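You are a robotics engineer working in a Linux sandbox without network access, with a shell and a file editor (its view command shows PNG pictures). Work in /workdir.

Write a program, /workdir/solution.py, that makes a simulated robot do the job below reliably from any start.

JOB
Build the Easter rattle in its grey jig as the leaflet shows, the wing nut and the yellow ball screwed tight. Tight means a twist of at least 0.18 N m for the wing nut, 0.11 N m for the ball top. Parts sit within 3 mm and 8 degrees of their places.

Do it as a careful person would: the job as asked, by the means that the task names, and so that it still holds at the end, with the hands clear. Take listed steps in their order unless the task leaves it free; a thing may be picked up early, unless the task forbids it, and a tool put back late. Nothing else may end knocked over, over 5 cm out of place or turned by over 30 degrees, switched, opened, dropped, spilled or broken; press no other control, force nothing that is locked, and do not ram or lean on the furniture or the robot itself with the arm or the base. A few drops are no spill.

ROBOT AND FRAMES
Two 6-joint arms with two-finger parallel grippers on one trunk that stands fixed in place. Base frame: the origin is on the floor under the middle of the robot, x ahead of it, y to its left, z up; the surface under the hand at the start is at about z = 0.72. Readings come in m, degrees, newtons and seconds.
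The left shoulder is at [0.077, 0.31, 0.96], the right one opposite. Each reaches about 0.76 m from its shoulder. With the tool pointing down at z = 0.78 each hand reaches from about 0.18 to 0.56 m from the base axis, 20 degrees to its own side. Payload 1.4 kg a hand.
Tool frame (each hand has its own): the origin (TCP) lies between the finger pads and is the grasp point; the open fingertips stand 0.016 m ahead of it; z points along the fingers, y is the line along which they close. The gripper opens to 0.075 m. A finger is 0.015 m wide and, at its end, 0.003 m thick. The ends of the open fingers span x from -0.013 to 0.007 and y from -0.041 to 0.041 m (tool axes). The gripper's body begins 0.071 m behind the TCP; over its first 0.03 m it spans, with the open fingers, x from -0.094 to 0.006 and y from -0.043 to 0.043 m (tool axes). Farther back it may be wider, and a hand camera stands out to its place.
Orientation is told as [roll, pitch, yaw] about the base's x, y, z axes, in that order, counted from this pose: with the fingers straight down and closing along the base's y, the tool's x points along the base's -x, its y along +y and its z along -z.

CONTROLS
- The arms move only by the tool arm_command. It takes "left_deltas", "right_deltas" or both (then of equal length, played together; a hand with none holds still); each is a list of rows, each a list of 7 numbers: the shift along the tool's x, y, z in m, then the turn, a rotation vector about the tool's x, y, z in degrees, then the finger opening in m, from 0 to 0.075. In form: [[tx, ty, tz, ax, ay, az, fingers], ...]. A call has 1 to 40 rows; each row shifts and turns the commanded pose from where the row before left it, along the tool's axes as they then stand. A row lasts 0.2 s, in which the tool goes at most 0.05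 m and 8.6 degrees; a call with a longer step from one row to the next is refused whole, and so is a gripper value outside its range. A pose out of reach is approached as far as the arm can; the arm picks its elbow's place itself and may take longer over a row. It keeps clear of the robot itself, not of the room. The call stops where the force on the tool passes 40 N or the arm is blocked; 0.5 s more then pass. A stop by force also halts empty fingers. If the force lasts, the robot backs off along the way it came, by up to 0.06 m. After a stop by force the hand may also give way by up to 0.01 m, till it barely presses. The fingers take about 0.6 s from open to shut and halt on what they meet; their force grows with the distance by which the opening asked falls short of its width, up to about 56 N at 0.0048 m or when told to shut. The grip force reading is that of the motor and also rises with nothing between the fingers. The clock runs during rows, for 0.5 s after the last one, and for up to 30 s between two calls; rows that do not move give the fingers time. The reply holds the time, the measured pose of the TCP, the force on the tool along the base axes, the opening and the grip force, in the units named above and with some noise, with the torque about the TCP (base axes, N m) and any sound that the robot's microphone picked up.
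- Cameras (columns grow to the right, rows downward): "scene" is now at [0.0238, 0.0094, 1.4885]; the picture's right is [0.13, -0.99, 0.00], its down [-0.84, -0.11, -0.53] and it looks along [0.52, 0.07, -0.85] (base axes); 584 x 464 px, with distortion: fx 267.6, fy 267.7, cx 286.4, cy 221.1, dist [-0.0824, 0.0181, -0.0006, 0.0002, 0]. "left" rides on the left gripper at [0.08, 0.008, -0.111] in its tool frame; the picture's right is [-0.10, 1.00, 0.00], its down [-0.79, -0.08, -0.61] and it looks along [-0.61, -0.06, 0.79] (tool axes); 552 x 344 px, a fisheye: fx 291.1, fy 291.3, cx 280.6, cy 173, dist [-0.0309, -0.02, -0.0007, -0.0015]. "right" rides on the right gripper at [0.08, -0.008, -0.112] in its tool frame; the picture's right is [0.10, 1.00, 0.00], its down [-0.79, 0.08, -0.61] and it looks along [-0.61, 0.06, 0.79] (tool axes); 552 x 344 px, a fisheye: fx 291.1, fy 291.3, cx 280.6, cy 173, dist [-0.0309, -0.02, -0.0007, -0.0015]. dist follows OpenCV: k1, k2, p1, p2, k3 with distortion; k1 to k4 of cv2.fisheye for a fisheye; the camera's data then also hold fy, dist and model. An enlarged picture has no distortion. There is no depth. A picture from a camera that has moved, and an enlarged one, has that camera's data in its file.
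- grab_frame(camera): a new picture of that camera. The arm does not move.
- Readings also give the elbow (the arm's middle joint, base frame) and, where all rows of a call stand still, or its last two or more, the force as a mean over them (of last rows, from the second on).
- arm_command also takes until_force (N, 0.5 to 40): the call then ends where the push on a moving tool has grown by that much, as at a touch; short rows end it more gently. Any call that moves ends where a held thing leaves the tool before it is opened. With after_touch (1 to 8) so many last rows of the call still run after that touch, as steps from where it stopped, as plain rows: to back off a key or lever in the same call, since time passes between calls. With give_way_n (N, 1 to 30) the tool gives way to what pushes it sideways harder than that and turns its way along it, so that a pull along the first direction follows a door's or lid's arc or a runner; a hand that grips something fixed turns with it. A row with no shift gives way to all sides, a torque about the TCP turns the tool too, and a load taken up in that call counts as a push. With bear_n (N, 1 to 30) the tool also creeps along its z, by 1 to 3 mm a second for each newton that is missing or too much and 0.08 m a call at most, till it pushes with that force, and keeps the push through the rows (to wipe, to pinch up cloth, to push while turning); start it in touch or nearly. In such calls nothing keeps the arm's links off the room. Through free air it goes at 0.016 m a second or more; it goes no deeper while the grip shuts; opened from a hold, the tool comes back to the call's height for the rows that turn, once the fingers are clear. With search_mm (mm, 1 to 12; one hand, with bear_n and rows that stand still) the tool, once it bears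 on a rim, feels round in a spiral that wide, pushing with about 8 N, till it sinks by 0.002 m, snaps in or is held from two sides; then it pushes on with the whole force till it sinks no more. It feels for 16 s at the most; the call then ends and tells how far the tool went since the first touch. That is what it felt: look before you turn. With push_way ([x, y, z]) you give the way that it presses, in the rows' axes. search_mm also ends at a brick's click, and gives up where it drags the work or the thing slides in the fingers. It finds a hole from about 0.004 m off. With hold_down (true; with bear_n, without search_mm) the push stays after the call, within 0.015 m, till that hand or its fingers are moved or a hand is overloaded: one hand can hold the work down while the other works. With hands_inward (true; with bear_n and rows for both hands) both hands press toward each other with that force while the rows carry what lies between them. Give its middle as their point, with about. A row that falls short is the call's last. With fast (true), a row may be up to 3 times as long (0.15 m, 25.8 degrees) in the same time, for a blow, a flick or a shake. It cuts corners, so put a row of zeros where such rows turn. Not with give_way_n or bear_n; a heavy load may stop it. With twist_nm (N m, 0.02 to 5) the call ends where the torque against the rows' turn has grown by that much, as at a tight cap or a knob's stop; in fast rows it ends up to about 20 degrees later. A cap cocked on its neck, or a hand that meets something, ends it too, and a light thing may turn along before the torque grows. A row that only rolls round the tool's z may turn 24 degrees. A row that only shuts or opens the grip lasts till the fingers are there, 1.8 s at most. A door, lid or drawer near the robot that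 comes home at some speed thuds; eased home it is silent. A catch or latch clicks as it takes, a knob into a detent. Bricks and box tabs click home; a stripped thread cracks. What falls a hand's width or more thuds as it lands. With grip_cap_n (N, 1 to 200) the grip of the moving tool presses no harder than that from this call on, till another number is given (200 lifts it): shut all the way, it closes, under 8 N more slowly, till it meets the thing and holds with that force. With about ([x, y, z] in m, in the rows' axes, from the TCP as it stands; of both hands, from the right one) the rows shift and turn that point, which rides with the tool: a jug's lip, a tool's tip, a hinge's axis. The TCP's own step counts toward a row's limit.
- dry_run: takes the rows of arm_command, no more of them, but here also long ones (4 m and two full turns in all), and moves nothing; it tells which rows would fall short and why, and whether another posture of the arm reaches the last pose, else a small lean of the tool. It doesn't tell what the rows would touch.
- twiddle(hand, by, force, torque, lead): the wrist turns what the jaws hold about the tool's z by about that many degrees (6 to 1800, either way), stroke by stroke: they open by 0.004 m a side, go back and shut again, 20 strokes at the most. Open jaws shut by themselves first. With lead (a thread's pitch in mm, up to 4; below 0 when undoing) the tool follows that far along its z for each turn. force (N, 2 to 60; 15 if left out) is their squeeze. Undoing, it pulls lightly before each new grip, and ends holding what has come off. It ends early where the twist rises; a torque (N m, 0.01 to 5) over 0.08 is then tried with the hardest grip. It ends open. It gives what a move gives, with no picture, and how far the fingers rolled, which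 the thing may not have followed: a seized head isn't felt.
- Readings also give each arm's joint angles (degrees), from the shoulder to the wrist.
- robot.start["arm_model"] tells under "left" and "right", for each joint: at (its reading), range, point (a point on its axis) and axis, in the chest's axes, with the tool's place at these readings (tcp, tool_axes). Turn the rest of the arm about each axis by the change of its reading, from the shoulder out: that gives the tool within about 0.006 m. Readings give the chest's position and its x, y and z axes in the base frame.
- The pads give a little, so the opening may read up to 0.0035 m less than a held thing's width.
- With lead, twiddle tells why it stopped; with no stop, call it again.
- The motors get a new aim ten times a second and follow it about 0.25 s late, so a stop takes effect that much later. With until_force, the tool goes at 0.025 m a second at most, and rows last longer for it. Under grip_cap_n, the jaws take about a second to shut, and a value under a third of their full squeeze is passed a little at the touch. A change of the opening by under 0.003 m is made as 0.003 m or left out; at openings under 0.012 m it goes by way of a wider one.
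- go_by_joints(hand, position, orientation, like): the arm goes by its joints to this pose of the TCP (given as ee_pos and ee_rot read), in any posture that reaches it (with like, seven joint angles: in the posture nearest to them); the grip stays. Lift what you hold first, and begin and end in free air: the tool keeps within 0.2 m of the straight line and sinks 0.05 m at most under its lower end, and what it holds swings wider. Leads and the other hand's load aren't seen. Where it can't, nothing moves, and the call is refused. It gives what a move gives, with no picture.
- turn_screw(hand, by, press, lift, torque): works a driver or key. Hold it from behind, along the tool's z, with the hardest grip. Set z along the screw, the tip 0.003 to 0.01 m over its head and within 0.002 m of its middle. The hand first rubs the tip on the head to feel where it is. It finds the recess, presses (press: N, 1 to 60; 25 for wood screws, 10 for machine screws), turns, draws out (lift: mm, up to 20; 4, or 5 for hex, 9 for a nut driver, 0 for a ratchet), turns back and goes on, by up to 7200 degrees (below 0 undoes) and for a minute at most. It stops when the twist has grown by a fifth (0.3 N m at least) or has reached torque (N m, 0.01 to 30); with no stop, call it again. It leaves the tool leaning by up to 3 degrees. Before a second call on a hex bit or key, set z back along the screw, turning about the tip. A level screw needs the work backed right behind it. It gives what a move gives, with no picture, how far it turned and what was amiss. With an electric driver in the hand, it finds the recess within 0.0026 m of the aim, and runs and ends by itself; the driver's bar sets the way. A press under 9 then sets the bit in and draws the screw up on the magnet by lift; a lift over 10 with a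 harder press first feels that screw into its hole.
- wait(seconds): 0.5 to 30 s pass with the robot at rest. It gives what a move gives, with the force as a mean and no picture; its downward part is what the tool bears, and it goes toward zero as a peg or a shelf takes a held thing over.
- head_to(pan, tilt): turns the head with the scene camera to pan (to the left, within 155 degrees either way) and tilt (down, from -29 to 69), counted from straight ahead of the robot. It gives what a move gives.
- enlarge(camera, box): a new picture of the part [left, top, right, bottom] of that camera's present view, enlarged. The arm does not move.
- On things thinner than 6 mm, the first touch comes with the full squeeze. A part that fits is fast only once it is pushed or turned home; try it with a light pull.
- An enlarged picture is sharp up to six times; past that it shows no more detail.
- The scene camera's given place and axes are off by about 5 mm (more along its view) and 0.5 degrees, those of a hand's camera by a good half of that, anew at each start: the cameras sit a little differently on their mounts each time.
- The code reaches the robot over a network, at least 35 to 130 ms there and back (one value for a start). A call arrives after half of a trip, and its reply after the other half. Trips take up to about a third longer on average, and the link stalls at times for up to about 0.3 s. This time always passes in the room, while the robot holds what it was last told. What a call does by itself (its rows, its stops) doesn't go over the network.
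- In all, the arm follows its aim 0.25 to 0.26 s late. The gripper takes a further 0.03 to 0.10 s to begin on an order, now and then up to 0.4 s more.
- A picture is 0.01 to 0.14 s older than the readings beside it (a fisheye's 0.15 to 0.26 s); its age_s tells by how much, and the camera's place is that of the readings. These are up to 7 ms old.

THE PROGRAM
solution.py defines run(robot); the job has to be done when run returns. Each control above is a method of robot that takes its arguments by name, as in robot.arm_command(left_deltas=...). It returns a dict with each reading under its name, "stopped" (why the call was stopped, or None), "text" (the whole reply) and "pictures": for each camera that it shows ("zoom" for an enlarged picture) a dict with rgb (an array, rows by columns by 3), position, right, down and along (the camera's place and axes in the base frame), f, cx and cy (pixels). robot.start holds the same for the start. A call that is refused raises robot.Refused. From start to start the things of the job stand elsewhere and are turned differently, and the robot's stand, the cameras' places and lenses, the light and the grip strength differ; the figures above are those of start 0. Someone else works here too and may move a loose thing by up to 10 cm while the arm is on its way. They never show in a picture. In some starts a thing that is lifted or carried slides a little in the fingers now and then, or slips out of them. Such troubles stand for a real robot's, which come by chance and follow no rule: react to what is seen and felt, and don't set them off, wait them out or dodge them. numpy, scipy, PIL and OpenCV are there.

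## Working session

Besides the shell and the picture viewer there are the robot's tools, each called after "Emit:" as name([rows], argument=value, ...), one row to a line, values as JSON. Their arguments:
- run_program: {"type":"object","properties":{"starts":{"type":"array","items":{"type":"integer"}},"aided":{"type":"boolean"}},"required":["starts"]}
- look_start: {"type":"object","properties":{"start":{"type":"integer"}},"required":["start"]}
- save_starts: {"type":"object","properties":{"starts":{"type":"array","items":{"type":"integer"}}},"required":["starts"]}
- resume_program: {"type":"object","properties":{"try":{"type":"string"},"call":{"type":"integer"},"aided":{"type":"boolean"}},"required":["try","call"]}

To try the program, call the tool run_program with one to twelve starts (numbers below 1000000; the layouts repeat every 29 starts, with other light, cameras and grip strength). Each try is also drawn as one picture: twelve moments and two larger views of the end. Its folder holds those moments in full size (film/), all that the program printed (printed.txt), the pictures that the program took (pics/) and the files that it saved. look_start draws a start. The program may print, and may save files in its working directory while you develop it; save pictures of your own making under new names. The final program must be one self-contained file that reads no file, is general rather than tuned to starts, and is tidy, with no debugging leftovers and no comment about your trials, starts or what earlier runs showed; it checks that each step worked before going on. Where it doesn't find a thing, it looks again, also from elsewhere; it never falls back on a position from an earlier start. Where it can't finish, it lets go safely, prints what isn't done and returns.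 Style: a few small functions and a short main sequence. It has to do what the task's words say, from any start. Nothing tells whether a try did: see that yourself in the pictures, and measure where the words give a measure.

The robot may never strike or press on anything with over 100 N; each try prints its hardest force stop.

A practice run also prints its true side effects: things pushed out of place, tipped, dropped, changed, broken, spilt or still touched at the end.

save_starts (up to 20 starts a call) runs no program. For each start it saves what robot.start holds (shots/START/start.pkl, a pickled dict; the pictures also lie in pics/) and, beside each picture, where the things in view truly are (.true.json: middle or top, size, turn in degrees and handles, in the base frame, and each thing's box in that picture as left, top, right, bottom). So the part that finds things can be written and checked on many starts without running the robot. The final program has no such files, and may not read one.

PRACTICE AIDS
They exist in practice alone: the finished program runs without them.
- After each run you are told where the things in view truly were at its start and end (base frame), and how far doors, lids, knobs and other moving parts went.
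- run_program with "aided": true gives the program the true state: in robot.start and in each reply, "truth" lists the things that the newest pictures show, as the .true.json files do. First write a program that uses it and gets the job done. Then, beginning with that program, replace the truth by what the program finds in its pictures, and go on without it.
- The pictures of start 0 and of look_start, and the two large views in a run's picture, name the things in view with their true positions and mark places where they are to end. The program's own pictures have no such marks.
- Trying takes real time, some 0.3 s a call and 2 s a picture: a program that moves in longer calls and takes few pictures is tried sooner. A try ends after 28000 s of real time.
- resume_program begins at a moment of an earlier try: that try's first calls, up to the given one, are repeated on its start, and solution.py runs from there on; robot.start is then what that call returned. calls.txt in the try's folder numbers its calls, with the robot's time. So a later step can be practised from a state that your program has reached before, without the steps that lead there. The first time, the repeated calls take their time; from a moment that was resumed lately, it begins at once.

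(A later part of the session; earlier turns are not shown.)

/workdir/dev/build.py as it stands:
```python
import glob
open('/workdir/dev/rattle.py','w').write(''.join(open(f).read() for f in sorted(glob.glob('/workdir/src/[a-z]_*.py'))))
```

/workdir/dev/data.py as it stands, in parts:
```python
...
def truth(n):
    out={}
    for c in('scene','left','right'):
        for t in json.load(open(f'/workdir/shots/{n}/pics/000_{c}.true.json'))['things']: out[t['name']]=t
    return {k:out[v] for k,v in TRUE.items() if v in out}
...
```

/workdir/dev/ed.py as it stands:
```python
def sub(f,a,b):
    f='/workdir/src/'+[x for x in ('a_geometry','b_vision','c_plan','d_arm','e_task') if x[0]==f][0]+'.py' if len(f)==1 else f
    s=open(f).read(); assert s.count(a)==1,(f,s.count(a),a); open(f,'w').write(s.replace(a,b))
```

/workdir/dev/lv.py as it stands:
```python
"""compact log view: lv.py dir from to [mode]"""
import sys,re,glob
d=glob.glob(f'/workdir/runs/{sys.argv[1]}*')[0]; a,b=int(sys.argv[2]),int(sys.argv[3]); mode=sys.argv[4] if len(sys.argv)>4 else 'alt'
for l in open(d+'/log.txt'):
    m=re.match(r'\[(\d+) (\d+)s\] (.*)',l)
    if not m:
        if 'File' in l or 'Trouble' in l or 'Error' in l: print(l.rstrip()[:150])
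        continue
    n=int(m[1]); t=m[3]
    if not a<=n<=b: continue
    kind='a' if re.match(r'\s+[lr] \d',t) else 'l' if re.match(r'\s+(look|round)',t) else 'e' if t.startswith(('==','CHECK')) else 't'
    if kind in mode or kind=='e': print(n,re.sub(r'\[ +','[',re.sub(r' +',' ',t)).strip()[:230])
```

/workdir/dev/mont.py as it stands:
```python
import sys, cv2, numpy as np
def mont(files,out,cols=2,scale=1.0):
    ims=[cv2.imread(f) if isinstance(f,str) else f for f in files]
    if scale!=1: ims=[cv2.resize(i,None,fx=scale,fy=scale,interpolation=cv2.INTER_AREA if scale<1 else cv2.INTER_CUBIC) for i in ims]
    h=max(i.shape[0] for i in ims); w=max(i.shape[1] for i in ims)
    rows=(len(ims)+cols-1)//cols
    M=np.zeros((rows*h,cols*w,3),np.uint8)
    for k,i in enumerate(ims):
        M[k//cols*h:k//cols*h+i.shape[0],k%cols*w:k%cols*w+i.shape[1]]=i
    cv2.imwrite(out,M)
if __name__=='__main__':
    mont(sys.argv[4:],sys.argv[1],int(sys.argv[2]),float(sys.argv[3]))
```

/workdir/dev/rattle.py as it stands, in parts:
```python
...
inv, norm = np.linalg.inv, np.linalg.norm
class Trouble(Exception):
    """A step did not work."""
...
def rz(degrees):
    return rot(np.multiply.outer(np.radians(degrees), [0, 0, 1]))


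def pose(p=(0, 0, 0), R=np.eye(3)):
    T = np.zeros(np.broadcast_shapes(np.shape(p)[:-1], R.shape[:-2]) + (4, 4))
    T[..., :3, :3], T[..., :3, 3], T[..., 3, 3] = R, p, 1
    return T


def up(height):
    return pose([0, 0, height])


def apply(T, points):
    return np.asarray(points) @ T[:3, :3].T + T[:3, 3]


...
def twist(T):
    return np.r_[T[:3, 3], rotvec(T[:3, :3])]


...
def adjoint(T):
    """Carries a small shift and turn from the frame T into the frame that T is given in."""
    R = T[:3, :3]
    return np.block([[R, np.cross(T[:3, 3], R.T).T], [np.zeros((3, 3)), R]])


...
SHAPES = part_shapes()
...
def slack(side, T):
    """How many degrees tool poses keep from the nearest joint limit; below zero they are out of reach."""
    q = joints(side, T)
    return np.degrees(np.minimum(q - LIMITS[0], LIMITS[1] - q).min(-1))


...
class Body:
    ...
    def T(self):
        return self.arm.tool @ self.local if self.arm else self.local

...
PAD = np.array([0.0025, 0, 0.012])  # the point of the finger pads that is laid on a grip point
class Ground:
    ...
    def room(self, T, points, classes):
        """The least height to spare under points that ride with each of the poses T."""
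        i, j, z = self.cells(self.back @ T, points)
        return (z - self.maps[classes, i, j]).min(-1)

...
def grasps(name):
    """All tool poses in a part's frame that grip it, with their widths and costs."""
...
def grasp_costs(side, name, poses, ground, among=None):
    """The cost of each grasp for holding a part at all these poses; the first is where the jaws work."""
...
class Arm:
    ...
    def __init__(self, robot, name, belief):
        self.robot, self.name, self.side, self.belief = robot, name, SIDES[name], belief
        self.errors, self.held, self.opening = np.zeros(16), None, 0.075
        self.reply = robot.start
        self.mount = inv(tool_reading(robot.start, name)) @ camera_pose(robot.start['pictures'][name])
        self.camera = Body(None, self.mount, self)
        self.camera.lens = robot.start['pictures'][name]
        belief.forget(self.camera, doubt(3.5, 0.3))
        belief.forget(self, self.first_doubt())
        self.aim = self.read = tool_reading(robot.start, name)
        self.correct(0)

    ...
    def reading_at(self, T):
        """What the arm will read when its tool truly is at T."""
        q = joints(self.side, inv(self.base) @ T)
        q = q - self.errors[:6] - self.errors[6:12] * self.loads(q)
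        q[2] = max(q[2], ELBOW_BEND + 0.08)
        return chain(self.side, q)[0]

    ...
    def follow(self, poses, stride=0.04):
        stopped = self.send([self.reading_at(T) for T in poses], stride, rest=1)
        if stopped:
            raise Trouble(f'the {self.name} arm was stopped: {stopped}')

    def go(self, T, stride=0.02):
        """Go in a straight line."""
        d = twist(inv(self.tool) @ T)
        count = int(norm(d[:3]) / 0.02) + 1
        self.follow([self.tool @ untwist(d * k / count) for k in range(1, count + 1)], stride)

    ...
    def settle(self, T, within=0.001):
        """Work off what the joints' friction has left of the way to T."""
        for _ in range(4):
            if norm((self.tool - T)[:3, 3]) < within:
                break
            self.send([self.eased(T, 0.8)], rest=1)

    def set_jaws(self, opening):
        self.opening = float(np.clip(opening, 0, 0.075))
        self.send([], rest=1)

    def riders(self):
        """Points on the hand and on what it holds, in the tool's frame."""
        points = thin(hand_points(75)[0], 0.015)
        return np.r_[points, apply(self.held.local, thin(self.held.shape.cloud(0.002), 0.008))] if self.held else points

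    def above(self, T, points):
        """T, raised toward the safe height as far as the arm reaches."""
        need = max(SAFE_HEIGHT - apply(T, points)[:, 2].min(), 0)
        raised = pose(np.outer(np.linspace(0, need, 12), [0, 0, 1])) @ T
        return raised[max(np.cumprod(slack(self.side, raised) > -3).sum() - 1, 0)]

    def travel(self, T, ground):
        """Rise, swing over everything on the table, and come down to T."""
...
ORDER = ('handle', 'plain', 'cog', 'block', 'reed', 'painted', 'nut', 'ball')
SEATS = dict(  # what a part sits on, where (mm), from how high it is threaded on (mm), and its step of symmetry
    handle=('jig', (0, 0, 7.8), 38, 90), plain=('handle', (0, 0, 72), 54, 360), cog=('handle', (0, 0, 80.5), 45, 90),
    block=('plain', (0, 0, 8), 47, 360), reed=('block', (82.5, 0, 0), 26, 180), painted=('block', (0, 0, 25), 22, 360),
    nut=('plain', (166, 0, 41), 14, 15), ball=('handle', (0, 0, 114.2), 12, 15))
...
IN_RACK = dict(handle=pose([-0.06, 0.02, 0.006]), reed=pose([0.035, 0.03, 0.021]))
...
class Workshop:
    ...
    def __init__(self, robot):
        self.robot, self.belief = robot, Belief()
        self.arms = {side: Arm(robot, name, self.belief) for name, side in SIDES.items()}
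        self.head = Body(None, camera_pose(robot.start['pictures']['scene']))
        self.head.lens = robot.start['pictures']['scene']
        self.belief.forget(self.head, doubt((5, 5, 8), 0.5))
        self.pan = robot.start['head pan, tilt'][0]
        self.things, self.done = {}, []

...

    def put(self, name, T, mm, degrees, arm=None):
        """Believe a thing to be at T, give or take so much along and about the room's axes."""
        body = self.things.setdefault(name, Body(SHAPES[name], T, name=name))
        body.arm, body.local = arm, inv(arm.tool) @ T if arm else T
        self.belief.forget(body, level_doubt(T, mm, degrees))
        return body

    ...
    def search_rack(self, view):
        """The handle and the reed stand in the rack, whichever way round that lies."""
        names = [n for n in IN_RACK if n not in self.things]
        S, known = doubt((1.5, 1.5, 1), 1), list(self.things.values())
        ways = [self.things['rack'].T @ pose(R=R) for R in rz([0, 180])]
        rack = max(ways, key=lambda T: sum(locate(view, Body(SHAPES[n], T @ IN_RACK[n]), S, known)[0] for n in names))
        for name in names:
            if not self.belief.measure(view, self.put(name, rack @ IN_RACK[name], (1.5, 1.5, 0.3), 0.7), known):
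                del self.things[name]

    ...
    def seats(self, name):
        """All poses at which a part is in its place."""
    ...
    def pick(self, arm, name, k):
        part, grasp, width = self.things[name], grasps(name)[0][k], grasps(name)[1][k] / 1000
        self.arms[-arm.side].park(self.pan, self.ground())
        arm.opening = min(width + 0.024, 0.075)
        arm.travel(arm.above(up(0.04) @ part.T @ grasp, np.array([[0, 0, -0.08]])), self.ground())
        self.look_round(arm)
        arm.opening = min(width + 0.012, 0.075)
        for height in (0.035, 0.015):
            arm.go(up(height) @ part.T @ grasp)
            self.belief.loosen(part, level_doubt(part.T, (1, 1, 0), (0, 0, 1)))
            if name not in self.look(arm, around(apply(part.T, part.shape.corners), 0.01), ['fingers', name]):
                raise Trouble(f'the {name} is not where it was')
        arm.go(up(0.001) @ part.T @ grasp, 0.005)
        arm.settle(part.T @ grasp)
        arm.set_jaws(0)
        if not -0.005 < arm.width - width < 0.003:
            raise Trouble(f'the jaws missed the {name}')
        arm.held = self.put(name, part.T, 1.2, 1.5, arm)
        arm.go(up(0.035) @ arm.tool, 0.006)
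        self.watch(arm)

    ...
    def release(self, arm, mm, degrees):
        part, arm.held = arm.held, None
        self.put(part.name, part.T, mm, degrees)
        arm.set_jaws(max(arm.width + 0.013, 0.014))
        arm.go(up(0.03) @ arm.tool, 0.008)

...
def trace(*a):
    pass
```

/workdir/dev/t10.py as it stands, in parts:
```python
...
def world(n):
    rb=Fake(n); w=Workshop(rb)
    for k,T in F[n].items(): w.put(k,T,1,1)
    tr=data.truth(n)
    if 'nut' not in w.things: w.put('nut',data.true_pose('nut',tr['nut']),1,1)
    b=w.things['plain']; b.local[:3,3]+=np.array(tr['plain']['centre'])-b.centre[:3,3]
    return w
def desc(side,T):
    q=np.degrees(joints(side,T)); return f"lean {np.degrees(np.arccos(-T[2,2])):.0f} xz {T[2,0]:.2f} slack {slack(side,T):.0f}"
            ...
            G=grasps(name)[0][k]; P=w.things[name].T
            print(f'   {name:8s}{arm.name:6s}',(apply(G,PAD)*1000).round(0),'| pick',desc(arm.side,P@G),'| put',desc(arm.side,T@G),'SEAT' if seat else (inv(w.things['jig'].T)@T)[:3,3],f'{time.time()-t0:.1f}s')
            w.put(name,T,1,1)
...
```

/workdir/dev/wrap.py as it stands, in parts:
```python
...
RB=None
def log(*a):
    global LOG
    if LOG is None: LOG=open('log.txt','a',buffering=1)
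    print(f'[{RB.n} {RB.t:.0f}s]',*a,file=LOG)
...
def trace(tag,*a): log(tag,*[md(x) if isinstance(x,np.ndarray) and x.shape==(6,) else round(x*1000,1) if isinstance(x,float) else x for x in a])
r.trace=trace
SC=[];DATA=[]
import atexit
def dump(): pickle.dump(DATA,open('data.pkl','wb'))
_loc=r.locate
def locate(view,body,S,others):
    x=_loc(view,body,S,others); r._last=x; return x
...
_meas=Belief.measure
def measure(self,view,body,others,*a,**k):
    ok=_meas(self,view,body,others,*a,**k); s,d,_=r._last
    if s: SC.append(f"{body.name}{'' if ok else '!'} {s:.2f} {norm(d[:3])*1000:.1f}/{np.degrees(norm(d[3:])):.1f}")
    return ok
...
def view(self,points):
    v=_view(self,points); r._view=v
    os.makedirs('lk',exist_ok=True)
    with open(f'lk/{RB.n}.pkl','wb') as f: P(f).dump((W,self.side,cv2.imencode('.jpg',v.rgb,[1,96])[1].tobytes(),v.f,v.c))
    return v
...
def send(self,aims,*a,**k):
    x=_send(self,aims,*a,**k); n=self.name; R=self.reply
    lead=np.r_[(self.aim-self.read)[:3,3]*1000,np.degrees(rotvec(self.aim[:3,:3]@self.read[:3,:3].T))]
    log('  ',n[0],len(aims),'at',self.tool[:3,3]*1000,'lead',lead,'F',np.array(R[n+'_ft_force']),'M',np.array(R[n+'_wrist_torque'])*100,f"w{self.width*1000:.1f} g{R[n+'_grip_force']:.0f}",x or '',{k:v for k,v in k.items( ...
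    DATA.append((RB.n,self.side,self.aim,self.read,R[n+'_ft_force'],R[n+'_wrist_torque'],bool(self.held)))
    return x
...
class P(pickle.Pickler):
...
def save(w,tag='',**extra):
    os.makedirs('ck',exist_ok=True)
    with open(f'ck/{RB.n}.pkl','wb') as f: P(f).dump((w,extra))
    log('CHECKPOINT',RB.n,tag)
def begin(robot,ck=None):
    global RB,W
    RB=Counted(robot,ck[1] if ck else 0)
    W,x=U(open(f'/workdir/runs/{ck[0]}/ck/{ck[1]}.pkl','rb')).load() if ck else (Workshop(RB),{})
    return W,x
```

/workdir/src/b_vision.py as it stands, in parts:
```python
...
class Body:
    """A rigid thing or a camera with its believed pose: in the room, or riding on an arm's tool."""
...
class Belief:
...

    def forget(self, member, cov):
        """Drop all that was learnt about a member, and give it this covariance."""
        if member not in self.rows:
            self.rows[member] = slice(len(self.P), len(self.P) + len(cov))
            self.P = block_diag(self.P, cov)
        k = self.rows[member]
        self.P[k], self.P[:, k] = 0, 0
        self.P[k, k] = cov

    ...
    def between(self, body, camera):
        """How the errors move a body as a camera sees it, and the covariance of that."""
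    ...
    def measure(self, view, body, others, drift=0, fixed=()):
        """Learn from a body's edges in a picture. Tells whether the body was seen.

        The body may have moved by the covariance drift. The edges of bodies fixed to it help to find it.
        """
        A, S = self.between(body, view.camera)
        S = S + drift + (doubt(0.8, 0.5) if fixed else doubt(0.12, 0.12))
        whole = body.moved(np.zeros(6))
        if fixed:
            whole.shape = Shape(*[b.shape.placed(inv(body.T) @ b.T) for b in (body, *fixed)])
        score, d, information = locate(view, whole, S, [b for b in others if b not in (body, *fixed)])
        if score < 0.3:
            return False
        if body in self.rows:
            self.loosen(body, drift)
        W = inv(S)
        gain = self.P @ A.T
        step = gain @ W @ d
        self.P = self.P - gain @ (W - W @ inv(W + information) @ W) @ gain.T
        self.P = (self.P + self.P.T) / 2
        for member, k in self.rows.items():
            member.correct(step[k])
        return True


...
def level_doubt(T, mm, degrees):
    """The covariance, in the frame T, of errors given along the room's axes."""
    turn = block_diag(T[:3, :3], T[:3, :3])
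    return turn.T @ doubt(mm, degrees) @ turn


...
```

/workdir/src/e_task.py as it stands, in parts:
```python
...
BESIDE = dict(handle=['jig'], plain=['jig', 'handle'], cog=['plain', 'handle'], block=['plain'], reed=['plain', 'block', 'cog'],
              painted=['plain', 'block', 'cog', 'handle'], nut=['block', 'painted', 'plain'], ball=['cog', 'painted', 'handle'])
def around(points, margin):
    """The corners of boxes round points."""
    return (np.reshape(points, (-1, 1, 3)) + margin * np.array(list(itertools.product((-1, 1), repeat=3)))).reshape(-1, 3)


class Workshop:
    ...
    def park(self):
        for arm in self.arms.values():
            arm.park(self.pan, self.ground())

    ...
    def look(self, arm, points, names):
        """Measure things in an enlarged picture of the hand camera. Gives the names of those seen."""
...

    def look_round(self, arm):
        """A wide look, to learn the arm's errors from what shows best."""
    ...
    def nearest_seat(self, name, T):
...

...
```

View /tmp/a.png

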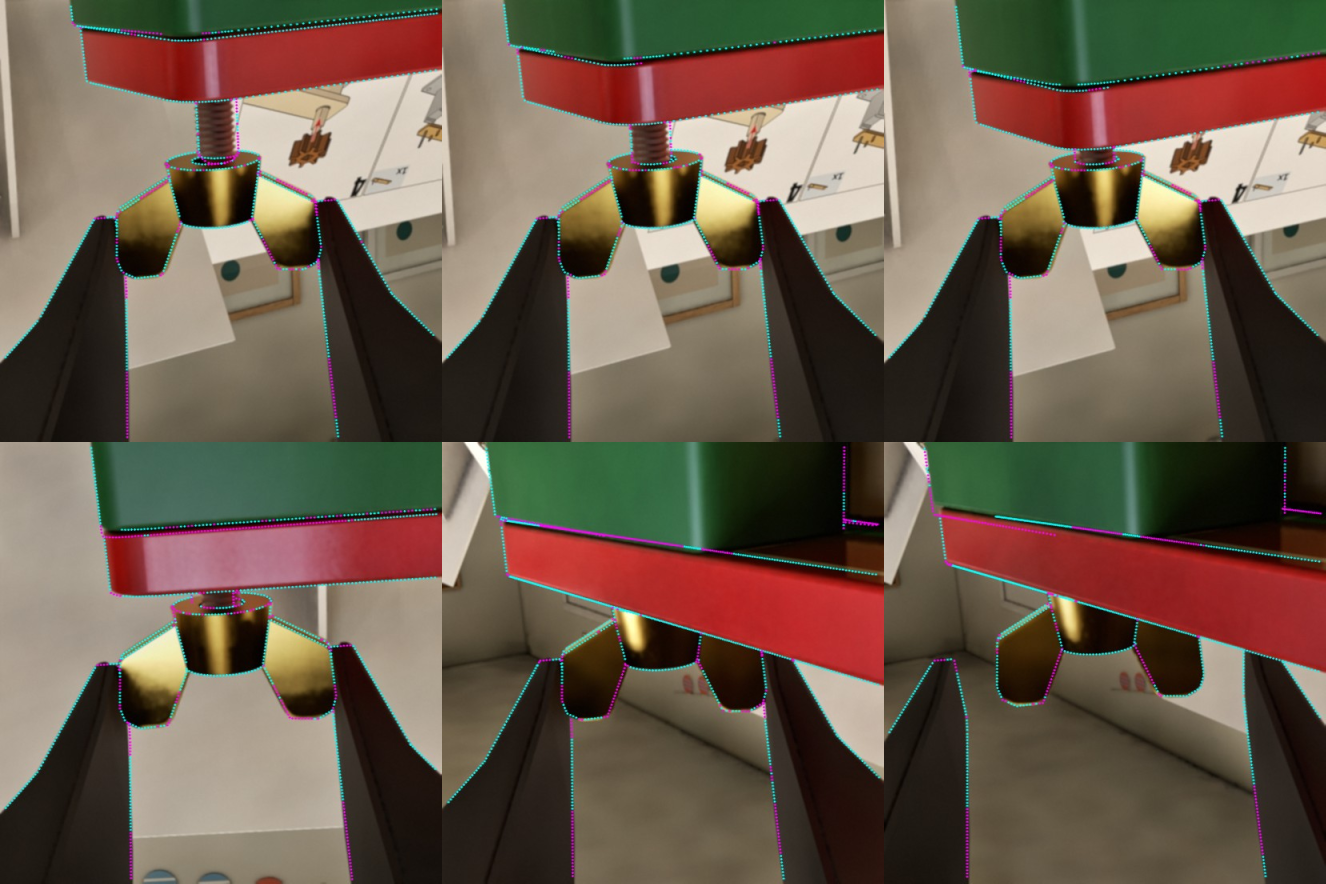

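```bash
cd /workdir
cd dev; python - <<'EOF'
from ed import sub
sub('c',"return [(0, 12, 0, 32, 0), (0, 8, 90, 13, 1)]","return [(0, 12, 0, 32, 0), (0, 10, 0, 32, 0.2), (0, 8, 90, 13, 1)]")
sub('e','''def trace(*a):''','''def trace(*a):''')
sub('e','''        raise Trouble(f'the {part.name} does not go into its place')
''','''        raise Trouble(f'the {part.name} does not go into its place')

    def plan_strokes(self, name):
        """Choose (arm, grasp, the part's yaw where a stroke starts, the stroke's angle) for screwing."""
        tools, widths, _ = grasps(name)
        among = np.flatnonzero((widths > 20) & (tools[:, 2, 2] < -0.5) & (tools[:, :3] @ np.r_[PAD, 1] @ [0, 0, 1] < 0.0115))
        ground, options = self.ground(name), []
        for side, span, seat in itertools.product(self.arms, (180, 90), self.seats(name)):
            poses = [seat, up(0.03) @ seat, *(seat @ pose(R=rz(np.r_[15, np.arange(-30, -span - 1, -30)])))]
            cost = grasp_costs(side, name, poses, ground, among) + 90 / span
            options.append((cost.min(), self.arms[side], tools[cost.argmin()], yaw(seat), span))
        best = min(options, key=lambda option: option[0])
        if not np.isfinite(best[0]):
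            raise Trouble(f'no grasp turns the {name}')
        return best[1:]
''')
sub('a','''def unit(v):''','''def yaw(T):
    return np.degrees(np.arctan2(T[1, 0], T[0, 0]))


def unit(v):''')
sub('e',"""        along = self.things['jig'].T if name == 'plain' else T
        return pose(T[:3, 3], rz(np.degrees(np.arctan2(along[1, 0], along[0, 0])) + np.arange(0, 360, step)))""",
"""        return pose(T[:3, 3], rz(yaw(self.things['jig'].T if name == 'plain' else T) + np.arange(0, 360, step)))""")
EOF
python build.py; cat > t14.py <<'EOF'
from t10 import *
for n in data.LAY:
    w=world(n)
    for k in ORDER: w.put(k,w.seats(k)[0],1,1)
    for name in ('nut','ball'):
        t0=time.time()
        try: arm,G,y,span=w.plan_strokes(name)
        except Trouble as e: print(n,e); continue
        S=pose(w.seats(name)[0][:3,3],rz(y))
        print(n,name,arm.name,span,desc(arm.side,S@G),'slack',slack(arm.side,S@pose(R=rz(np.arange(15,-span-1,-15)))@G).round(),f'{time.time()-t0:.1f}s')
EOF
python t14.py
```

```text
1 nut left 90 lean 20 xz -0.34 slack 23 slack [16. 23. 28. 31. 32. 31. 27. 22.] 0.8s
1 ball left 90 lean 15 xz -0.26 slack 32 slack [31. 32. 32. 31. 29. 26. 21. 16.] 0.5s
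2 nut right 90 lean 20 xz -0.34 slack 27 slack [21. 27. 31. 33. 33. 31. 27. 20.] 0.2s
2 ball left 90 lean 20 xz -0.34 slack 25 slack [18. 25. 30. 32. 33. 31. 28. 22.] 0.4s
3 nut right 90 lean 55 xz -0.82 slack 41 slack [13. 41. 53. 62. 64. 62. 52. 40.] 0.1s
3 ball left 90 lean 30 xz -0.50 slack 41 slack [33. 41. 45. 46. 45. 40. 32. 19.] 0.3s
4 nut right 90 lean 25 xz -0.42 slack 36 slack [29. 36. 40. 41. 40. 36. 29. 20.] 0.2s
4 ball left 90 lean 15 xz -0.26 slack 22 slack [19. 22. 25. 26. 26. 25. 22. 18.] 0.4s
5 nut left 90 lean 20 xz -0.34 slack 23 slack [16. 23. 28. 31. 32. 30. 27. 21.] 0.2s
5 ball left 90 lean 15 xz -0.26 slack 32 slack [30. 32. 32. 31. 29. 25. 21. 16.] 0.5s
6 nut right 90 lean 25 xz -0.42 slack 29 slack [19. 29. 36. 40. 42. 40. 36. 29.] 0.2s
6 ball left 90 lean 15 xz -0.26 slack 26 slack [24. 26. 28. 28. 26. 24. 20. 15.] 0.4s
7 nut right 90 lean 25 xz -0.42 slack 36 slack [29. 36. 40. 42. 40. 36. 29. 19.] 0.1s
7 ball left 90 lean 15 xz -0.26 slack 28 slack [25. 28. 29. 29. 27. 25. 21. 16.] 0.5s
8 nut left 90 lean 35 xz -0.57 slack 32 slack [16. 32. 41. 45. 46. 43. 36. 24.] 0.2s
8 ball left 90 lean 20 xz -0.34 slack 26 slack [20. 26. 30. 33. 33. 31. 27. 21.] 0.4s
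9 nut right 90 lean 20 xz -0.34 slack 24 slack [16. 24. 29. 33. 35. 35. 32. 28.] 0.2s
9 ball left 90 lean 20 xz -0.34 slack 26 slack [20. 26. 31. 33. 34. 33. 29. 24.] 0.4s
10 nut right 90 lean 20 xz -0.34 slack 33 slack [30. 33. 35. 35. 33. 29. 23. 15.] 0.2s
10 ball left 90 lean 20 xz -0.34 slack 23 slack [16. 23. 28. 31. 31. 30. 26. 20.] 0.4s
12 nut right 90 lean 20 xz -0.34 slack 27 slack [22. 27. 30. 31. 30. 27. 22. 14.] 0.1s
12 ball left 90 lean 15 xz -0.26 slack 27 slack [25. 27. 28. 28. 27. 24. 20. 16.] 0.4s
13 nut right 180 lean 5 xz -0.09 slack 23 slack [22. 23. 23. 23. 23. 24. 24. 24. 23. 23. 23. 23. 22. 15.] 0.2s
13 ball right 90 lean 30 xz -0.50 slack 37 slack [28. 37. 42. 45. 44. 41. 34. 23.] 0.3s
```

```bash
cd /workdir/dev; python - <<'EOF'
from ed import sub
s=open('/workdir/src/e_task.py').read()
a=s.index('    def plan_strokes'); b=s.index('def trace(')
s=s[:a]+'''    def plan_strokes(self, name):
        """Choose (arm, grasp, the part's yaw where a stroke starts) for screwing by quarter turns."""
        tools, widths, _ = grasps(name)
        among = np.flatnonzero((widths > 20) & (tools[:, 2, 2] < -0.5) & (tools[:, 2] @ np.r_[PAD, 1] < 0.0115))
        ground, options = self.ground(name), []
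        for side, seat in itertools.product(self.arms, self.seats(name)):
            cost = grasp_costs(side, name, [seat, up(0.03) @ seat, *seat @ pose(R=rz([15, -30, -60, -90]))], ground, among)
            options.append((cost.min(), self.arms[side], tools[cost.argmin()], yaw(seat)))
        cost, *best = min(options, key=lambda option: option[0])
        if not np.isfinite(cost):
            raise Trouble(f'no grasp turns the {name}')
        return best

    def inspect(self, arm, name):
        """Measure a part that is on the jig. Gives its shift and turn from its seat."""
        part = self.things[name]
        if name not in self.look(arm, around(apply(part.T, part.shape.corners), 0.02), [*BESIDE[name], name]):
            raise Trouble(f'the {name} does not show in its place')
        return twist(inv(self.nearest_seat(name, part.T)) @ part.T)

    def screw(self, name, count=60, twist_nm=0.2):
        """Turn a part that sits on its stud, stroke by stroke, until it is tight."""
        part = self.things[name]
        arm, grasp, start = self.plan_strokes(name)
        tool = lambda angle, T=grasp: pose(part.T[:3, 3], rz(angle)) @ T
        self.arms[-arm.side].park(self.pan, self.ground())
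        arm.opening = 0.048
        arm.travel(arm.above(tool(start), arm.riders()), self.ground())
        self.look_round(arm)
        arm.go(up(0.02) @ tool(start))
        for _ in range(count):
            d = self.inspect(arm, name)
            angle = start + ((yaw(part.T) - start + 75) % 90 - 75 if name == 'nut' else 0)
            trace('stroke', name, d, round(angle - start), TRUTH(name))
            arm.go(tool(angle))
            arm.settle(tool(angle), 0.0015)
            arm.set_jaws(0)
            grip = inv(tool(angle, np.eye(4))) @ arm.tool
            arc = np.linspace(angle, start - 90, 13)[1:]
            stopped = arm.send([up(-0.003) @ arm.reading_at(tool(a, grip)) for a in arc], rest=1, twist_nm=twist_nm)
            self.put(name, pose(part.T[:3, 3], rz(yaw(part.T) + yaw(arm.tool @ inv(grip)) - angle)), (0.7, 0.7, 1), (1, 1, 8))
            if stopped:
                trace('stop', arm.reply['text'])
                return arm
            arm.set_jaws(0.048)
            self.inspect(arm, name)
            arm.follow([tool(a) for a in np.linspace(start - 90, start, 13)])


'''+s[b:]+'''

def TRUTH(name):
    pass
'''
open('/workdir/src/e_task.py','w').write(s)
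sub('/workdir/dev/wrap.py',"r.trace=trace\n","""r.trace=trace
TN=dict(nut='wing nut',ball='ball top',handle='rattle handle',plain='plain cheek',cog='cog wheel',block='slotted end block',reed='wooden reed',painted='painted cheek')
def TRUTH(n):
    t=RB.truth.get(TN[n]); return f"true {t['centre']} {t['yaw']} {t['tilt']}" if t else ''
r.TRUTH=TRUTH
""")
EOF
python build.py
cat > ../solution.py <<'EOF'
import sys
sys.path.insert(0,'/workdir/dev')
from wrap import *
import wrap
def run(robot):
    w,x=begin(robot,('014_start7',477))
    try:
        name='nut'; arm=w.arms[x['side']]
        arm.go(up(0.03)@arm.tool)
        w.done.append('nut')
        w.put('nut',pose(w.seats('nut')[0][:3,3]+[0,0,.006],w.things['nut'].T[:3,:3]),1,2)
        w.done.remove('nut')
        arm=w.screw('nut',40)
        save(w,'stopped',side=arm.side)
    except Exception: log(traceback.format_exc())
    dump()
EOF
```

```text
(no output)
```

Emit:
resume_program(try="014_start7", call=477, aided=true)

```text
start 7: the program ran to its end; ended at 564 s after 46 calls; force stops 0; side effects: none; picture: runs/015_start7/film.png
truly, at the start (base frame, m): rattle handle middle [0.405, -0.107, 0.789], turned -97.0 degrees; plain cheek middle [0.54, 0.39, 0.756], turned 27.0 degrees; cog wheel middle [0.379, -0.002, 0.732], turned 46.0 degrees; slotted end block middle [0.483, 0.271, 0.733], turned 2.0 degrees; wooden reed middle [0.402, -0.202, 0.753], turned -97.0 degrees; painted cheek middle [0.387, 0.42, 0.738], turned -99.0 degrees; wing nut middle [0.338, 0.211, 0.727], turned 41.0 degrees; ball top middle [0.586, -0.09, 0.734], turned 65.0 degrees; rattle parts block middle [0.377, -0.164, 0.735], turned -97.0 degrees; cheek rest middle [0.431, 0.413, 0.727], turned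 -99.0 degrees
truly, at the end (base frame, m): rattle handle middle [0.515, 0.12, 0.791], turned -90.0 degrees; plain cheek middle [0.515, 0.042, 0.827], turned -90.0 degrees; cog wheel middle [0.514, 0.12, 0.82], turned 0.0 degrees; slotted end block middle [0.515, -0.028, 0.821], turned -90.0 degrees; wooden reed middle [0.516, 0.039, 0.82], turned -91.0 degrees; painted cheek middle [0.515, 0.042, 0.837], turned -90.0 degrees; wing nut middle [0.515, -0.044, 0.855], turned 76.0 degrees; ball top middle [0.586, -0.09, 0.734], turned 65.0 degrees; rattle parts block middle [0.377, -0.162, 0.735], turned -97.0 degrees; candelabrum leaflet middle [0.781, -0.14, 0.853], turned 90.0 degrees; cheek rest middle [0.431, 0.413, 0.727], turned -99.0 degrees; rattle leaflet middle [0.779, 0.31, 0.853], turned -90.0 degrees
```

```bash
cd /workdir/runs/015_start7; python ../../dev/lv.py 015 0 515 alt | cut -c1-170; python ../../dev/lv.py 015 516 9999 t | cut -c1-170; tail -22 log.txt | cut -c1-200 | grep -v "^left_\|^chest\|^head"
```

```text
478 l 2 at [499.3 -25.2 895.1] lead [0.3 0.1 3.3 -0.3 -0.2 0.1] F [2.8 -2.2 -3.9] M [-4. -7. 1.] w46.1 g0
478 == screw nut 40
479 l 4 at [499. -24.4 955.2] lead [0.4 -0.7 5.1 -0.1 -0.2 -0. ] F [0.1 -0.5 -0.6] M [3. 0. -2.] w46.1 g0
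480 l 23 at [179.2 518.8 967.1] lead [0.5 0.8 2.9 0.4 -0.1 0.1] F [-0.3 0. -0.7] M [1. 1. -2.] w46.1 g0
481 l 1 at [179.2 518.8 967.1] lead [0.5 0.8 2.9 0.4 -0.1 0.1] F [0.5 0.1 -0.1] M [1. 1. 0.] w46.1 g0
482 r 1 at [225.1 -485.3 970. ] lead [0.5 -0.4 -0.1 -0.1 0. 0. ] F [0.7 -0.3 -0.1] M [1. 3. 1.] w47.9 g0
483 r 19 at [505.1 -40.9 909.1] lead [-0.7 0.4 -1.8 -0. 0. 0.1] F [-3.8 -0.9 0.4] M [3. 4. -1.] w47.9 g0
484 r 1 at [505.1 -40.9 909.1] lead [-0.7 0.4 -1.8 -0. 0. 0.1] F [-2.2 -0.6 0.9] M [1. -2. -2.] w47.9 g0
485 round fingers 0.62 0.1/0.1; jig 0.53 6.8/2.2; nut 0.52 1.5/1.8
486 r 1 at [504.8 -42.2 886.2] lead [0.1 0.8 3.3 0.3 -0.4 0. ] F [9.3 5.1 1.4] M [-1. 4. 1.] w47.9 g0
487 look f966 block 0.88 3.0/0.6; painted 0.76 3.0/1.8; plain 0.78 0.7/1.8; nut 0.60 5.6/0.8
487 stroke nut [-2.4 -2.8 9.3 -1.4 -0.3 0.6] -44 true [0.514, -0.043, 0.856] 31.0 0
488 r 1 at [503.8 -43.9 872.5] lead [-0.1 1.4 0.6 -0. -0.4 -0.1] F [-0.7 -0.6 0. ] M [4. 0. -1.] w47.9 g0
489 r 1 at [503.5 -42.7 871.7] lead [0.1 1.2 1.9 -0.1 -0.6 -0.3] F [2.5 1.3 -0.2] M [4. 1. 3.] w47.9 g0
490 r 1 at [503.5 -41.7 871.4] lead [0.3 0.3 3.4 0.1 -0.4 -0.1] F [4.9 1.7 -1.8] M [3. -3. 7.] w47.9 g0
491 r 1 at [503.2 -42.8 872.5] lead [0.9 0.7 3.7 0.3 -0.3 0.1] F [2.4 0.3 -0.2] M [2. 1. 3.] w47.9 g0
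492 r 0 at [501.7 -42.7 875.7] lead [2.3 0.6 0.5 -0.1 -0.4 0.1] F [-2.3 -2.3 -0.1] M [-1. 4. -4.] w2.2 g57
493 r 12 at [502.4 -38.8 876.5] lead [-0.4 -1.1 -3.9 -0.5 0.1 -0.3] F [-1.4 -2.3 -0.4] M [2. -4. 3.] w2.2 g57 {'twist_nm': 0.2}
494 r 0 at [501.7 -40.1 874. ] lead [0.3 0.2 -1.3 -0.1 -0.2 -0.2] F [-1.7 -0.9 -0.7] M [4. -1. -1.] w47.9 g0
495 look f899 block 0.87 1.8/0.5; painted 0.75 2.0/0.5; plain 0.75 1.3/0.5; nut 0.54 5.9/5.0
496 r 13 at [502.5 -40. 874.9] lead [0.1 -0.6 -2.4 0. 0.4 0.1] F [3.6 2.3 0.9] M [-2. -1. -6.] w47.9 g0
497 look f832 block 0.76 1.7/1.1; painted 0.76 1.3/0.8; plain 0.83 0.2/0.5; nut 0.34 4.5/0.3
497 stroke nut [0.1 -0.7 5.8 -1.4 -0.7 4.2] 5 true [0.515, -0.045, 0.856] -11.0 0
498 r 1 at [504.7 -41.5 872. ] lead [0.2 -0.6 -0.8 -0.2 0.3 0.1] F [0.4 0.7 0.6] M [-2. 0. -2.] w47.9 g0
499 r 0 at [504.4 -41.4 872.9] lead [0.6 -0.7 -1.7 -0. 0. 0. ] F [1.8 1.1 1.4] M [-3. -2. 1.] w32.0 g57
500 r 12 at [504. -37.7 873.3] lead [0.3 -1.8 -3.5 -0.5 0.1 -0.6] F [-10.4 -6.9 -0.8] M [-5. -8. 5.] w32.0 g57 {'twist_nm': 0.2}
501 r 0 at [504.3 -37.9 873.1] lead [0.1 -1.5 -3.2 -0.3 -0.2 -0.5] F [-2.1 -0.9 -0.2] M [1. 1. 5.] w47.9 g0
502 look f827 block 0.88 1.3/0.7; painted 0.76 0.8/0.7; plain 0.82 1.5/0.4; nut 0.55 5.3/1.0
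503 r 13 at [501.5 -39.5 874. ] lead [0.7 -1.3 -1.3 -0. -0. -0. ] F [-6.2 -2.4 -0.5] M [6. -4. 2.] w47.9 g0
504 look f882 block 0.84 0.9/0.7; painted 0.81 0.6/0.5; plain 0.83 0.4/0.5; nut 0.38 4.9/0.5
504 stroke nut [1.1 0.5 6.1 0.2 -0.7 0.6] 1 true [0.515, -0.045, 0.856] -104.0 0
505 r 1 at [504. -41.7 873.3] lead [0.8 -0.7 -2.1 0.1 0.3 0.3] F [-2.1 -1.2 -0.8] M [-1. 1. 0.] w47.9 g0
506 r 1 at [505.2 -41.6 870.8] lead [0.4 -1.3 -1.3 0.2 0.3 0.1] F [-3.2 -1.8 -0.4] M [1. 0. -4.] w47.9 g0
507 r 0 at [505.1 -41.8 870.6] lead [0.5 -1.1 -1.1 -0.1 0. 0.2] F [-0.1 -0.4 0.7] M [-4. -6. 0.] w12.6 g56
508 r 12 at [504. -38.3 871.1] lead [-0. -2.2 -3.5 -0.6 0.3 -0.6] F [0.5 1.1 1.4] M [-4. -7. 4.] w12.6 g57 {'twist_nm': 0.2}
509 r 0 at [503. -38.8 870.6] lead [1. -1.7 -3. -0.4 0.1 -0.5] F [-1.3 -0.1 0.1] M [1. 1. 4.] w47.5 g0
510 look f893 block 0.87 2.3/0.7; painted 0.80 1.5/0.6; plain 0.85 0.7/0.3; nut 0.60 3.7/1.3
511 r 13 at [503.3 -40.7 874. ] lead [-0.3 -0.3 -2.4 0.1 0.4 0.2] F [-2.1 -1.5 -0.1] M [-1. 0. -5.] w47.5 g0
512 look f827 block 0.83 1.7/0.8; painted 0.76 1.1/0.5; plain 0.85 0.6/0.5; nut 0.38 4.0/0.3
512 stroke nut [-0.5 1.1 5.5 1.1 0.3 0.7] 1 true [0.515, -0.044, 0.856] 166.0 0
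513 r 1 at [505. -41.6 872.3] lead [0.2 -0.7 -1.6 0. -0.1 0.2] F [-5.1 -2.4 -0.7] M [-3. -2. -1.] w47.5 g0
514 r 1 at [505.5 -41.8 868.5] lead [-0.2 -1. 0.8 0.1 0. -0. ] F [2. 1.7 1. ] M [0. 3. 3.] w47.5 g0
515 r 1 at [504.3 -43. 867.9] lead [0.8 -0.3 3.2 0.3 -0.2 -0.2] F [0.3 -0.1 0.2] M [0. -2. 0.] w47.5 g0
  File "solution.py", line 13, in run
  File "/workdir/dev/wrap.py", line 67, in g
  File "/workdir/dev/rattle.py", line 1198, in screw
  File "/workdir/dev/rattle.py", line 1184, in inspect
    raise Trouble(f'the {name} does not show in its place')
rattle.Trouble: the nut does not show in its place
523 Traceback (most recent call last):
  File "solution.py", line 13, in run
  File "/workdir/dev/wrap.py", line 67, in g
  File "/workdir/dev/rattle.py", line 1198, in screw
  File "/workdir/dev/rattle.py", line 1184, in inspect
    raise Trouble(f'the {name} does not show in its place')
rattle.Trouble: the nut does not show in its place
[514 551s]    r 1 at [505.5 -41.8 868.5] lead [-0.2 -1.   0.8  0.1  0.  -0. ] F [2.  1.7 1. ] M [0. 3. 3.] w47.5 g0   
[515 552s]    r 1 at [504.3 -43.  867.9] lead [ 0.8 -0.3  3.2  0.3 -0.2 -0.2] F [ 0.3 -0.1  0.2] M [ 0. -2.  0.] w47.5 g0   
[516 553s]    r 1 at [504.2 -42.8 869.7] lead [ 1.6  0.1  3.5  0.3 -0.3 -0.1] F [-10.1  -4.3  -1.8] M [ 0. -7.  5.] w47.5 g0   
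[517 554s]    r 1 at [505.8 -41.4 874.1] lead [ 0.7 -0.9 -0.1  0.1 -0.1 -0.2] F [ 4.7  1.6 -0.8] M [-2. -1.  2.] w47.5 g0   
[518 555s]    r 0 at [505.9 -42.  873.8] lead [ 0.6 -0.4  0.2  0.  -0.  -0.1] F [-0.4  0.1 -0.9] M [-4.  0.  1.] w32.0 g57   
[519 559s]    r 12 at [504.2 -39.4 874.3] lead [-0.1 -1.4 -3.5 -0.3  0.2 -0.6] F [-2.8 -1.7 -0.5] M [ 1. -6.  6.] w32.0 g57  {'twist_nm': 0.2} 
[520 560s]    r 0 at [503.5 -41.4 871.1] lead [ 0.6  0.6 -0.3 -0.1 -0.1 -0.3] F [-2.  -1.  -0.2] M [-1.  1.  2.] w47.9 g0   
[521 560s]   look f825 block 0.91 1.6/0.7; painted 0.79 1.3/0.6; plain 0.84 1.0/0.4; nut 0.56 5.1/0.9
[522 564s]    r 13 at [502.4 -40.  872.8] lead [-0.  -1.  -1.   0.3  0.3  0.4] F [0.  0.7 0. ] M [-2. -3. -2.] w47.9 g0   
[523 564s]   look f878 block 0.81 0.6/0.6; painted 0.76 0.8/0.5; plain 0.85 0.5/0.3; nut! 0.25 1.2/0.2
[523 564s] Traceback (most recent call last):
  File "solution.py", line 13, in run
    arm=w.screw('nut',40)
  File "/workdir/dev/wrap.py", line 67, in g
    log('==',nm,*[x if isinstance(x,(str,int,np.integer)) else getattr(x,'name','') for x in a]); return f(self,*a,**k)
                                                                                                         ~^^^^^^^^^^^^^
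  File "/workdir/dev/rattle.py", line 1198, in screw
    d = self.inspect(arm, name)
  File "/workdir/dev/rattle.py", line 1184, in inspect
    raise Trouble(f'the {name} does not show in its place')
rattle.Trouble: the nut does not show in its place
```

```bash
cd /workdir/runs/015_start7; python ../../dev/mont.py /tmp/a.png 3 0.8 ov/0487.jpg ov/0495.jpg ov/0497.jpg ov/0502.jpg ov/0521.jpg ov/0523.jpg
```

```text
(no output)
```

View /tmp/a.png

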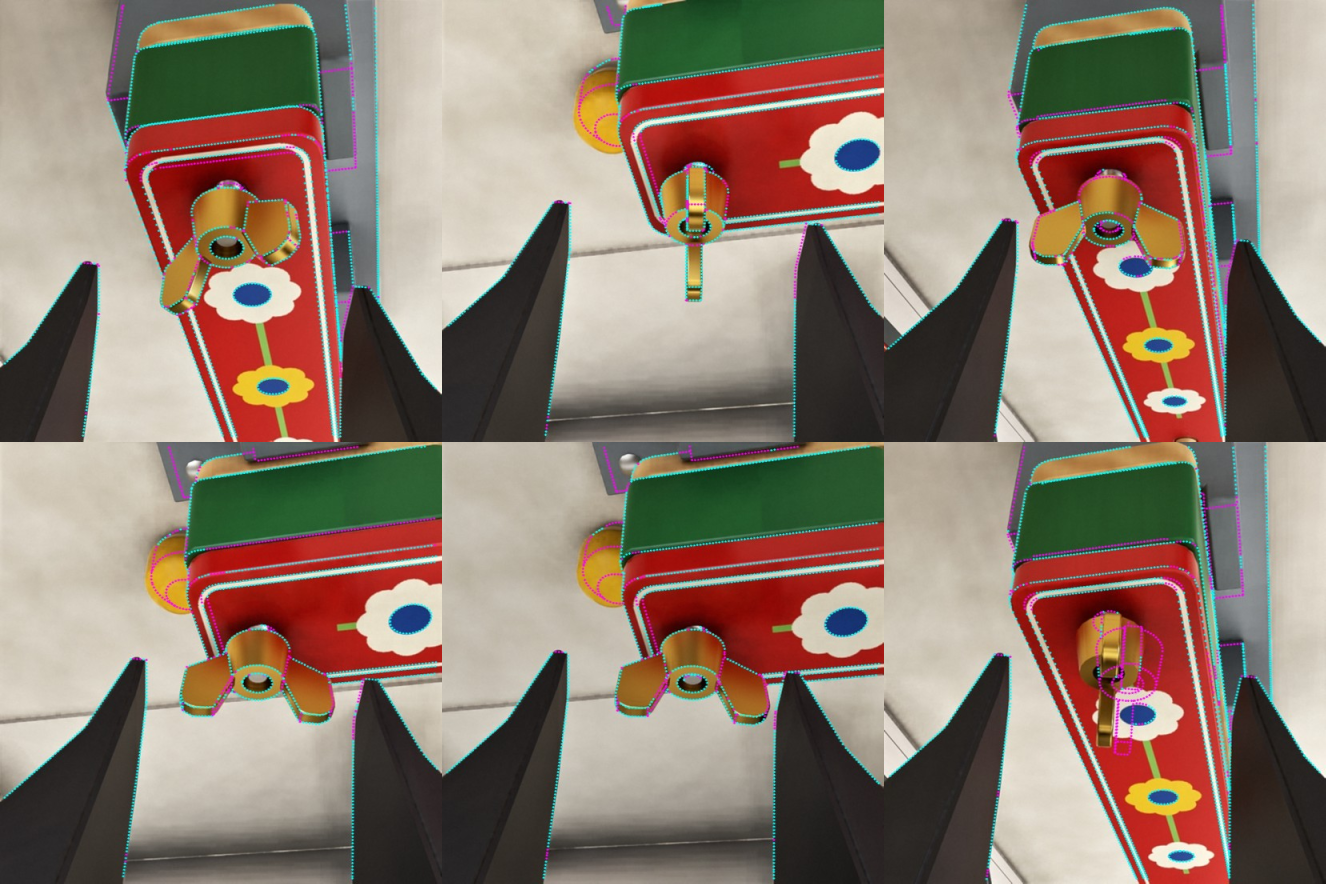

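```bash
cd /workdir/dev; python - <<'EOF'
from ed import sub
s=open('/workdir/src/b_vision.py').read()
a=s.index('    def forget'); b=s.index('    def measure')
s=s[:a]+'''    def enrol(self, member, cov):
        self.rows[member] = slice(len(self.P), len(self.P) + len(cov))
        self.P = block_diag(self.P, cov)

    def loosen(self, member, cov):
        self.P[self.rows[member], self.rows[member]] += cov

    def motion(self, body):
        """How the errors move a body in the room."""
        A = np.zeros((6, len(self.P)))
        for member in (body, getattr(body, 'arm', None)):
            if member in self.rows:
                A[:, self.rows[member]] = member.motion()
        return A

    def place(self, body, T, cov, arm, like):
        """Put a body at T, in the room or on an arm. It shares the error of the body `like`, plus cov."""
        if body not in self.rows:
            self.enrol(body, cov)
        A, k = self.motion(like) - self.motion(arm), self.rows[body]
        body.arm, body.local = arm, inv(arm.tool) @ T if arm else T
        A = adjoint(inv(body.centre)) @ A
        shared = A @ self.P
        self.P[k], self.P[:, k] = shared, shared.T
        self.P[k, k] = shared @ A.T + cov

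'''+s[b:]
open('/workdir/src/b_vision.py','w').write(s)
sub('b','''        A, S = self.between(body, view.camera)
        S = S + drift''','''        A = adjoint(inv(body.centre)) @ (self.motion(body) - self.motion(view.camera))
        S = A @ self.P @ A.T + drift''')
sub('d','belief.forget(self.camera','belief.enrol(self.camera'); sub('d','belief.forget(self, ','belief.enrol(self, ')
sub('e','self.belief.forget(self.head','self.belief.enrol(self.head')
sub('e','''degrees, arm=None):
        """Believe a thing to be at T, give or take so much along and about the room's axes."""
        body = self.things.setdefault(name, Body(SHAPES[name], T, name=name))
        body.arm, body.local = arm, inv(arm.tool) @ T if arm else T
        self.belief.forget(body, level_doubt(T, mm, degrees))
        return body''','''degrees, arm=None, like=None):
        """Believe a thing to be at T, give or take so much along and about the room's axes."""
        body = self.things.setdefault(name, Body(SHAPES[name], T, name=name))
        self.belief.place(body, T, level_doubt(T, mm, degrees), arm, self.things.get(like))
        return body''')
sub('e',"self.put(name, part.T, 1.2, 1.5, arm)","self.put(name, part.T, 1.2, 1.5, arm, name)")
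sub('e',"self.put(part.name, part.T, mm, degrees)","self.put(part.name, part.T, mm, degrees, like=part.name)")
sub('e',"self.put(name, rack @ IN_RACK[name], (1.5, 1.5, 0.3), 0.7)","self.put(name, rack @ IN_RACK[name], (1.5, 1.5, 0.3), 0.7, like='rack')")
sub('e',"""            self.put(name, pose(part.T[:3, 3], rz(yaw(part.T) + yaw(arm.tool @ inv(grip)) - angle)), (0.7, 0.7, 1), (1, 1, 8))
""","""            self.on_stud(name, d[2], yaw(part.T) + yaw(arm.tool @ inv(grip)) - angle)
""")
sub('e',"""    def screw(self""","""    def on_stud(self, name, height, angle):
        self.put(name, pose(self.seats(name)[0][:3, 3] + [0, 0, height], rz(angle)), (0.7, 0.7, 1), (1, 1, 8), like=SEATS[name][0])

    def screw(self""")
sub('e',"arm.settle(tool(angle), 0.0015)","arm.settle(tool(angle), 0.002)")
sub('e',"""            self.inspect(arm, name)
            arm.follow""","""            trace('  end', self.inspect(arm, name), twist(inv(tool(start - 90)) @ arm.tool))
            arm.follow""")
EOF
python build.py
cat > ../solution.py <<'EOF'
import sys
sys.path.insert(0,'/workdir/dev')
from wrap import *
import wrap
def run(robot):
    w,x=begin(robot,('014_start7',477))
    try:
        name='nut'; arm=w.arms[x['side']]
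        arm.go(up(0.03)@arm.tool)
        w.on_stud('nut',0.006,yaw(w.things['nut'].T))
        arm=w.screw('nut',40)
        save(w,'stopped',side=arm.side)
    except Exception: log(traceback.format_exc())
    dump()
EOF
```

```text
(no output)
```

Emit:
resume_program(try="014_start7", call=477, aided=true)

```text
start 7: the program ran to its end; ended at 517 s after 16 calls; force stops 0; side effects: none; picture: runs/016_start7/film.png
truly, at the start (base frame, m): rattle handle middle [0.405, -0.107, 0.789], turned -97.0 degrees; plain cheek middle [0.54, 0.39, 0.756], turned 27.0 degrees; cog wheel middle [0.379, -0.002, 0.732], turned 46.0 degrees; slotted end block middle [0.483, 0.271, 0.733], turned 2.0 degrees; wooden reed middle [0.402, -0.202, 0.753], turned -97.0 degrees; painted cheek middle [0.387, 0.42, 0.738], turned -99.0 degrees; wing nut middle [0.338, 0.211, 0.727], turned 41.0 degrees; ball top middle [0.586, -0.09, 0.734], turned 65.0 degrees; rattle parts block middle [0.377, -0.164, 0.735], turned -97.0 degrees; cheek rest middle [0.431, 0.413, 0.727], turned -99.0 degrees
truly, at the end (base frame, m): rattle handle middle [0.515, 0.121, 0.791], turned -90.0 degrees; plain cheek middle [0.515, 0.043, 0.827], turned -90.0 degrees; cog wheel middle [0.515, 0.121, 0.821], turned 0.0 degrees; slotted end block middle [0.516, -0.027, 0.821], turned -90.0 degrees; wooden reed middle [0.515, 0.041, 0.82], turned -90.0 degrees; painted cheek middle [0.515, 0.043, 0.837], turned -90.0 degrees; wing nut middle [0.515, -0.043, 0.856], turned 33.0 degrees; ball top middle [0.586, -0.09, 0.734], turned 65.0 degrees; rattle parts block middle [0.377, -0.162, 0.735], turned -97.0 degrees; candelabrum leaflet middle [0.781, -0.14, 0.853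], turned 90.0 degrees; cheek rest middle [0.431, 0.413, 0.727], turned -99.0 degrees; cart wheel middle [0.56, -0.47, 0.769], turned -90.0 degrees; rattle leaflet middle [0.779, 0.31, 0.853], turned -90.0 degrees
```

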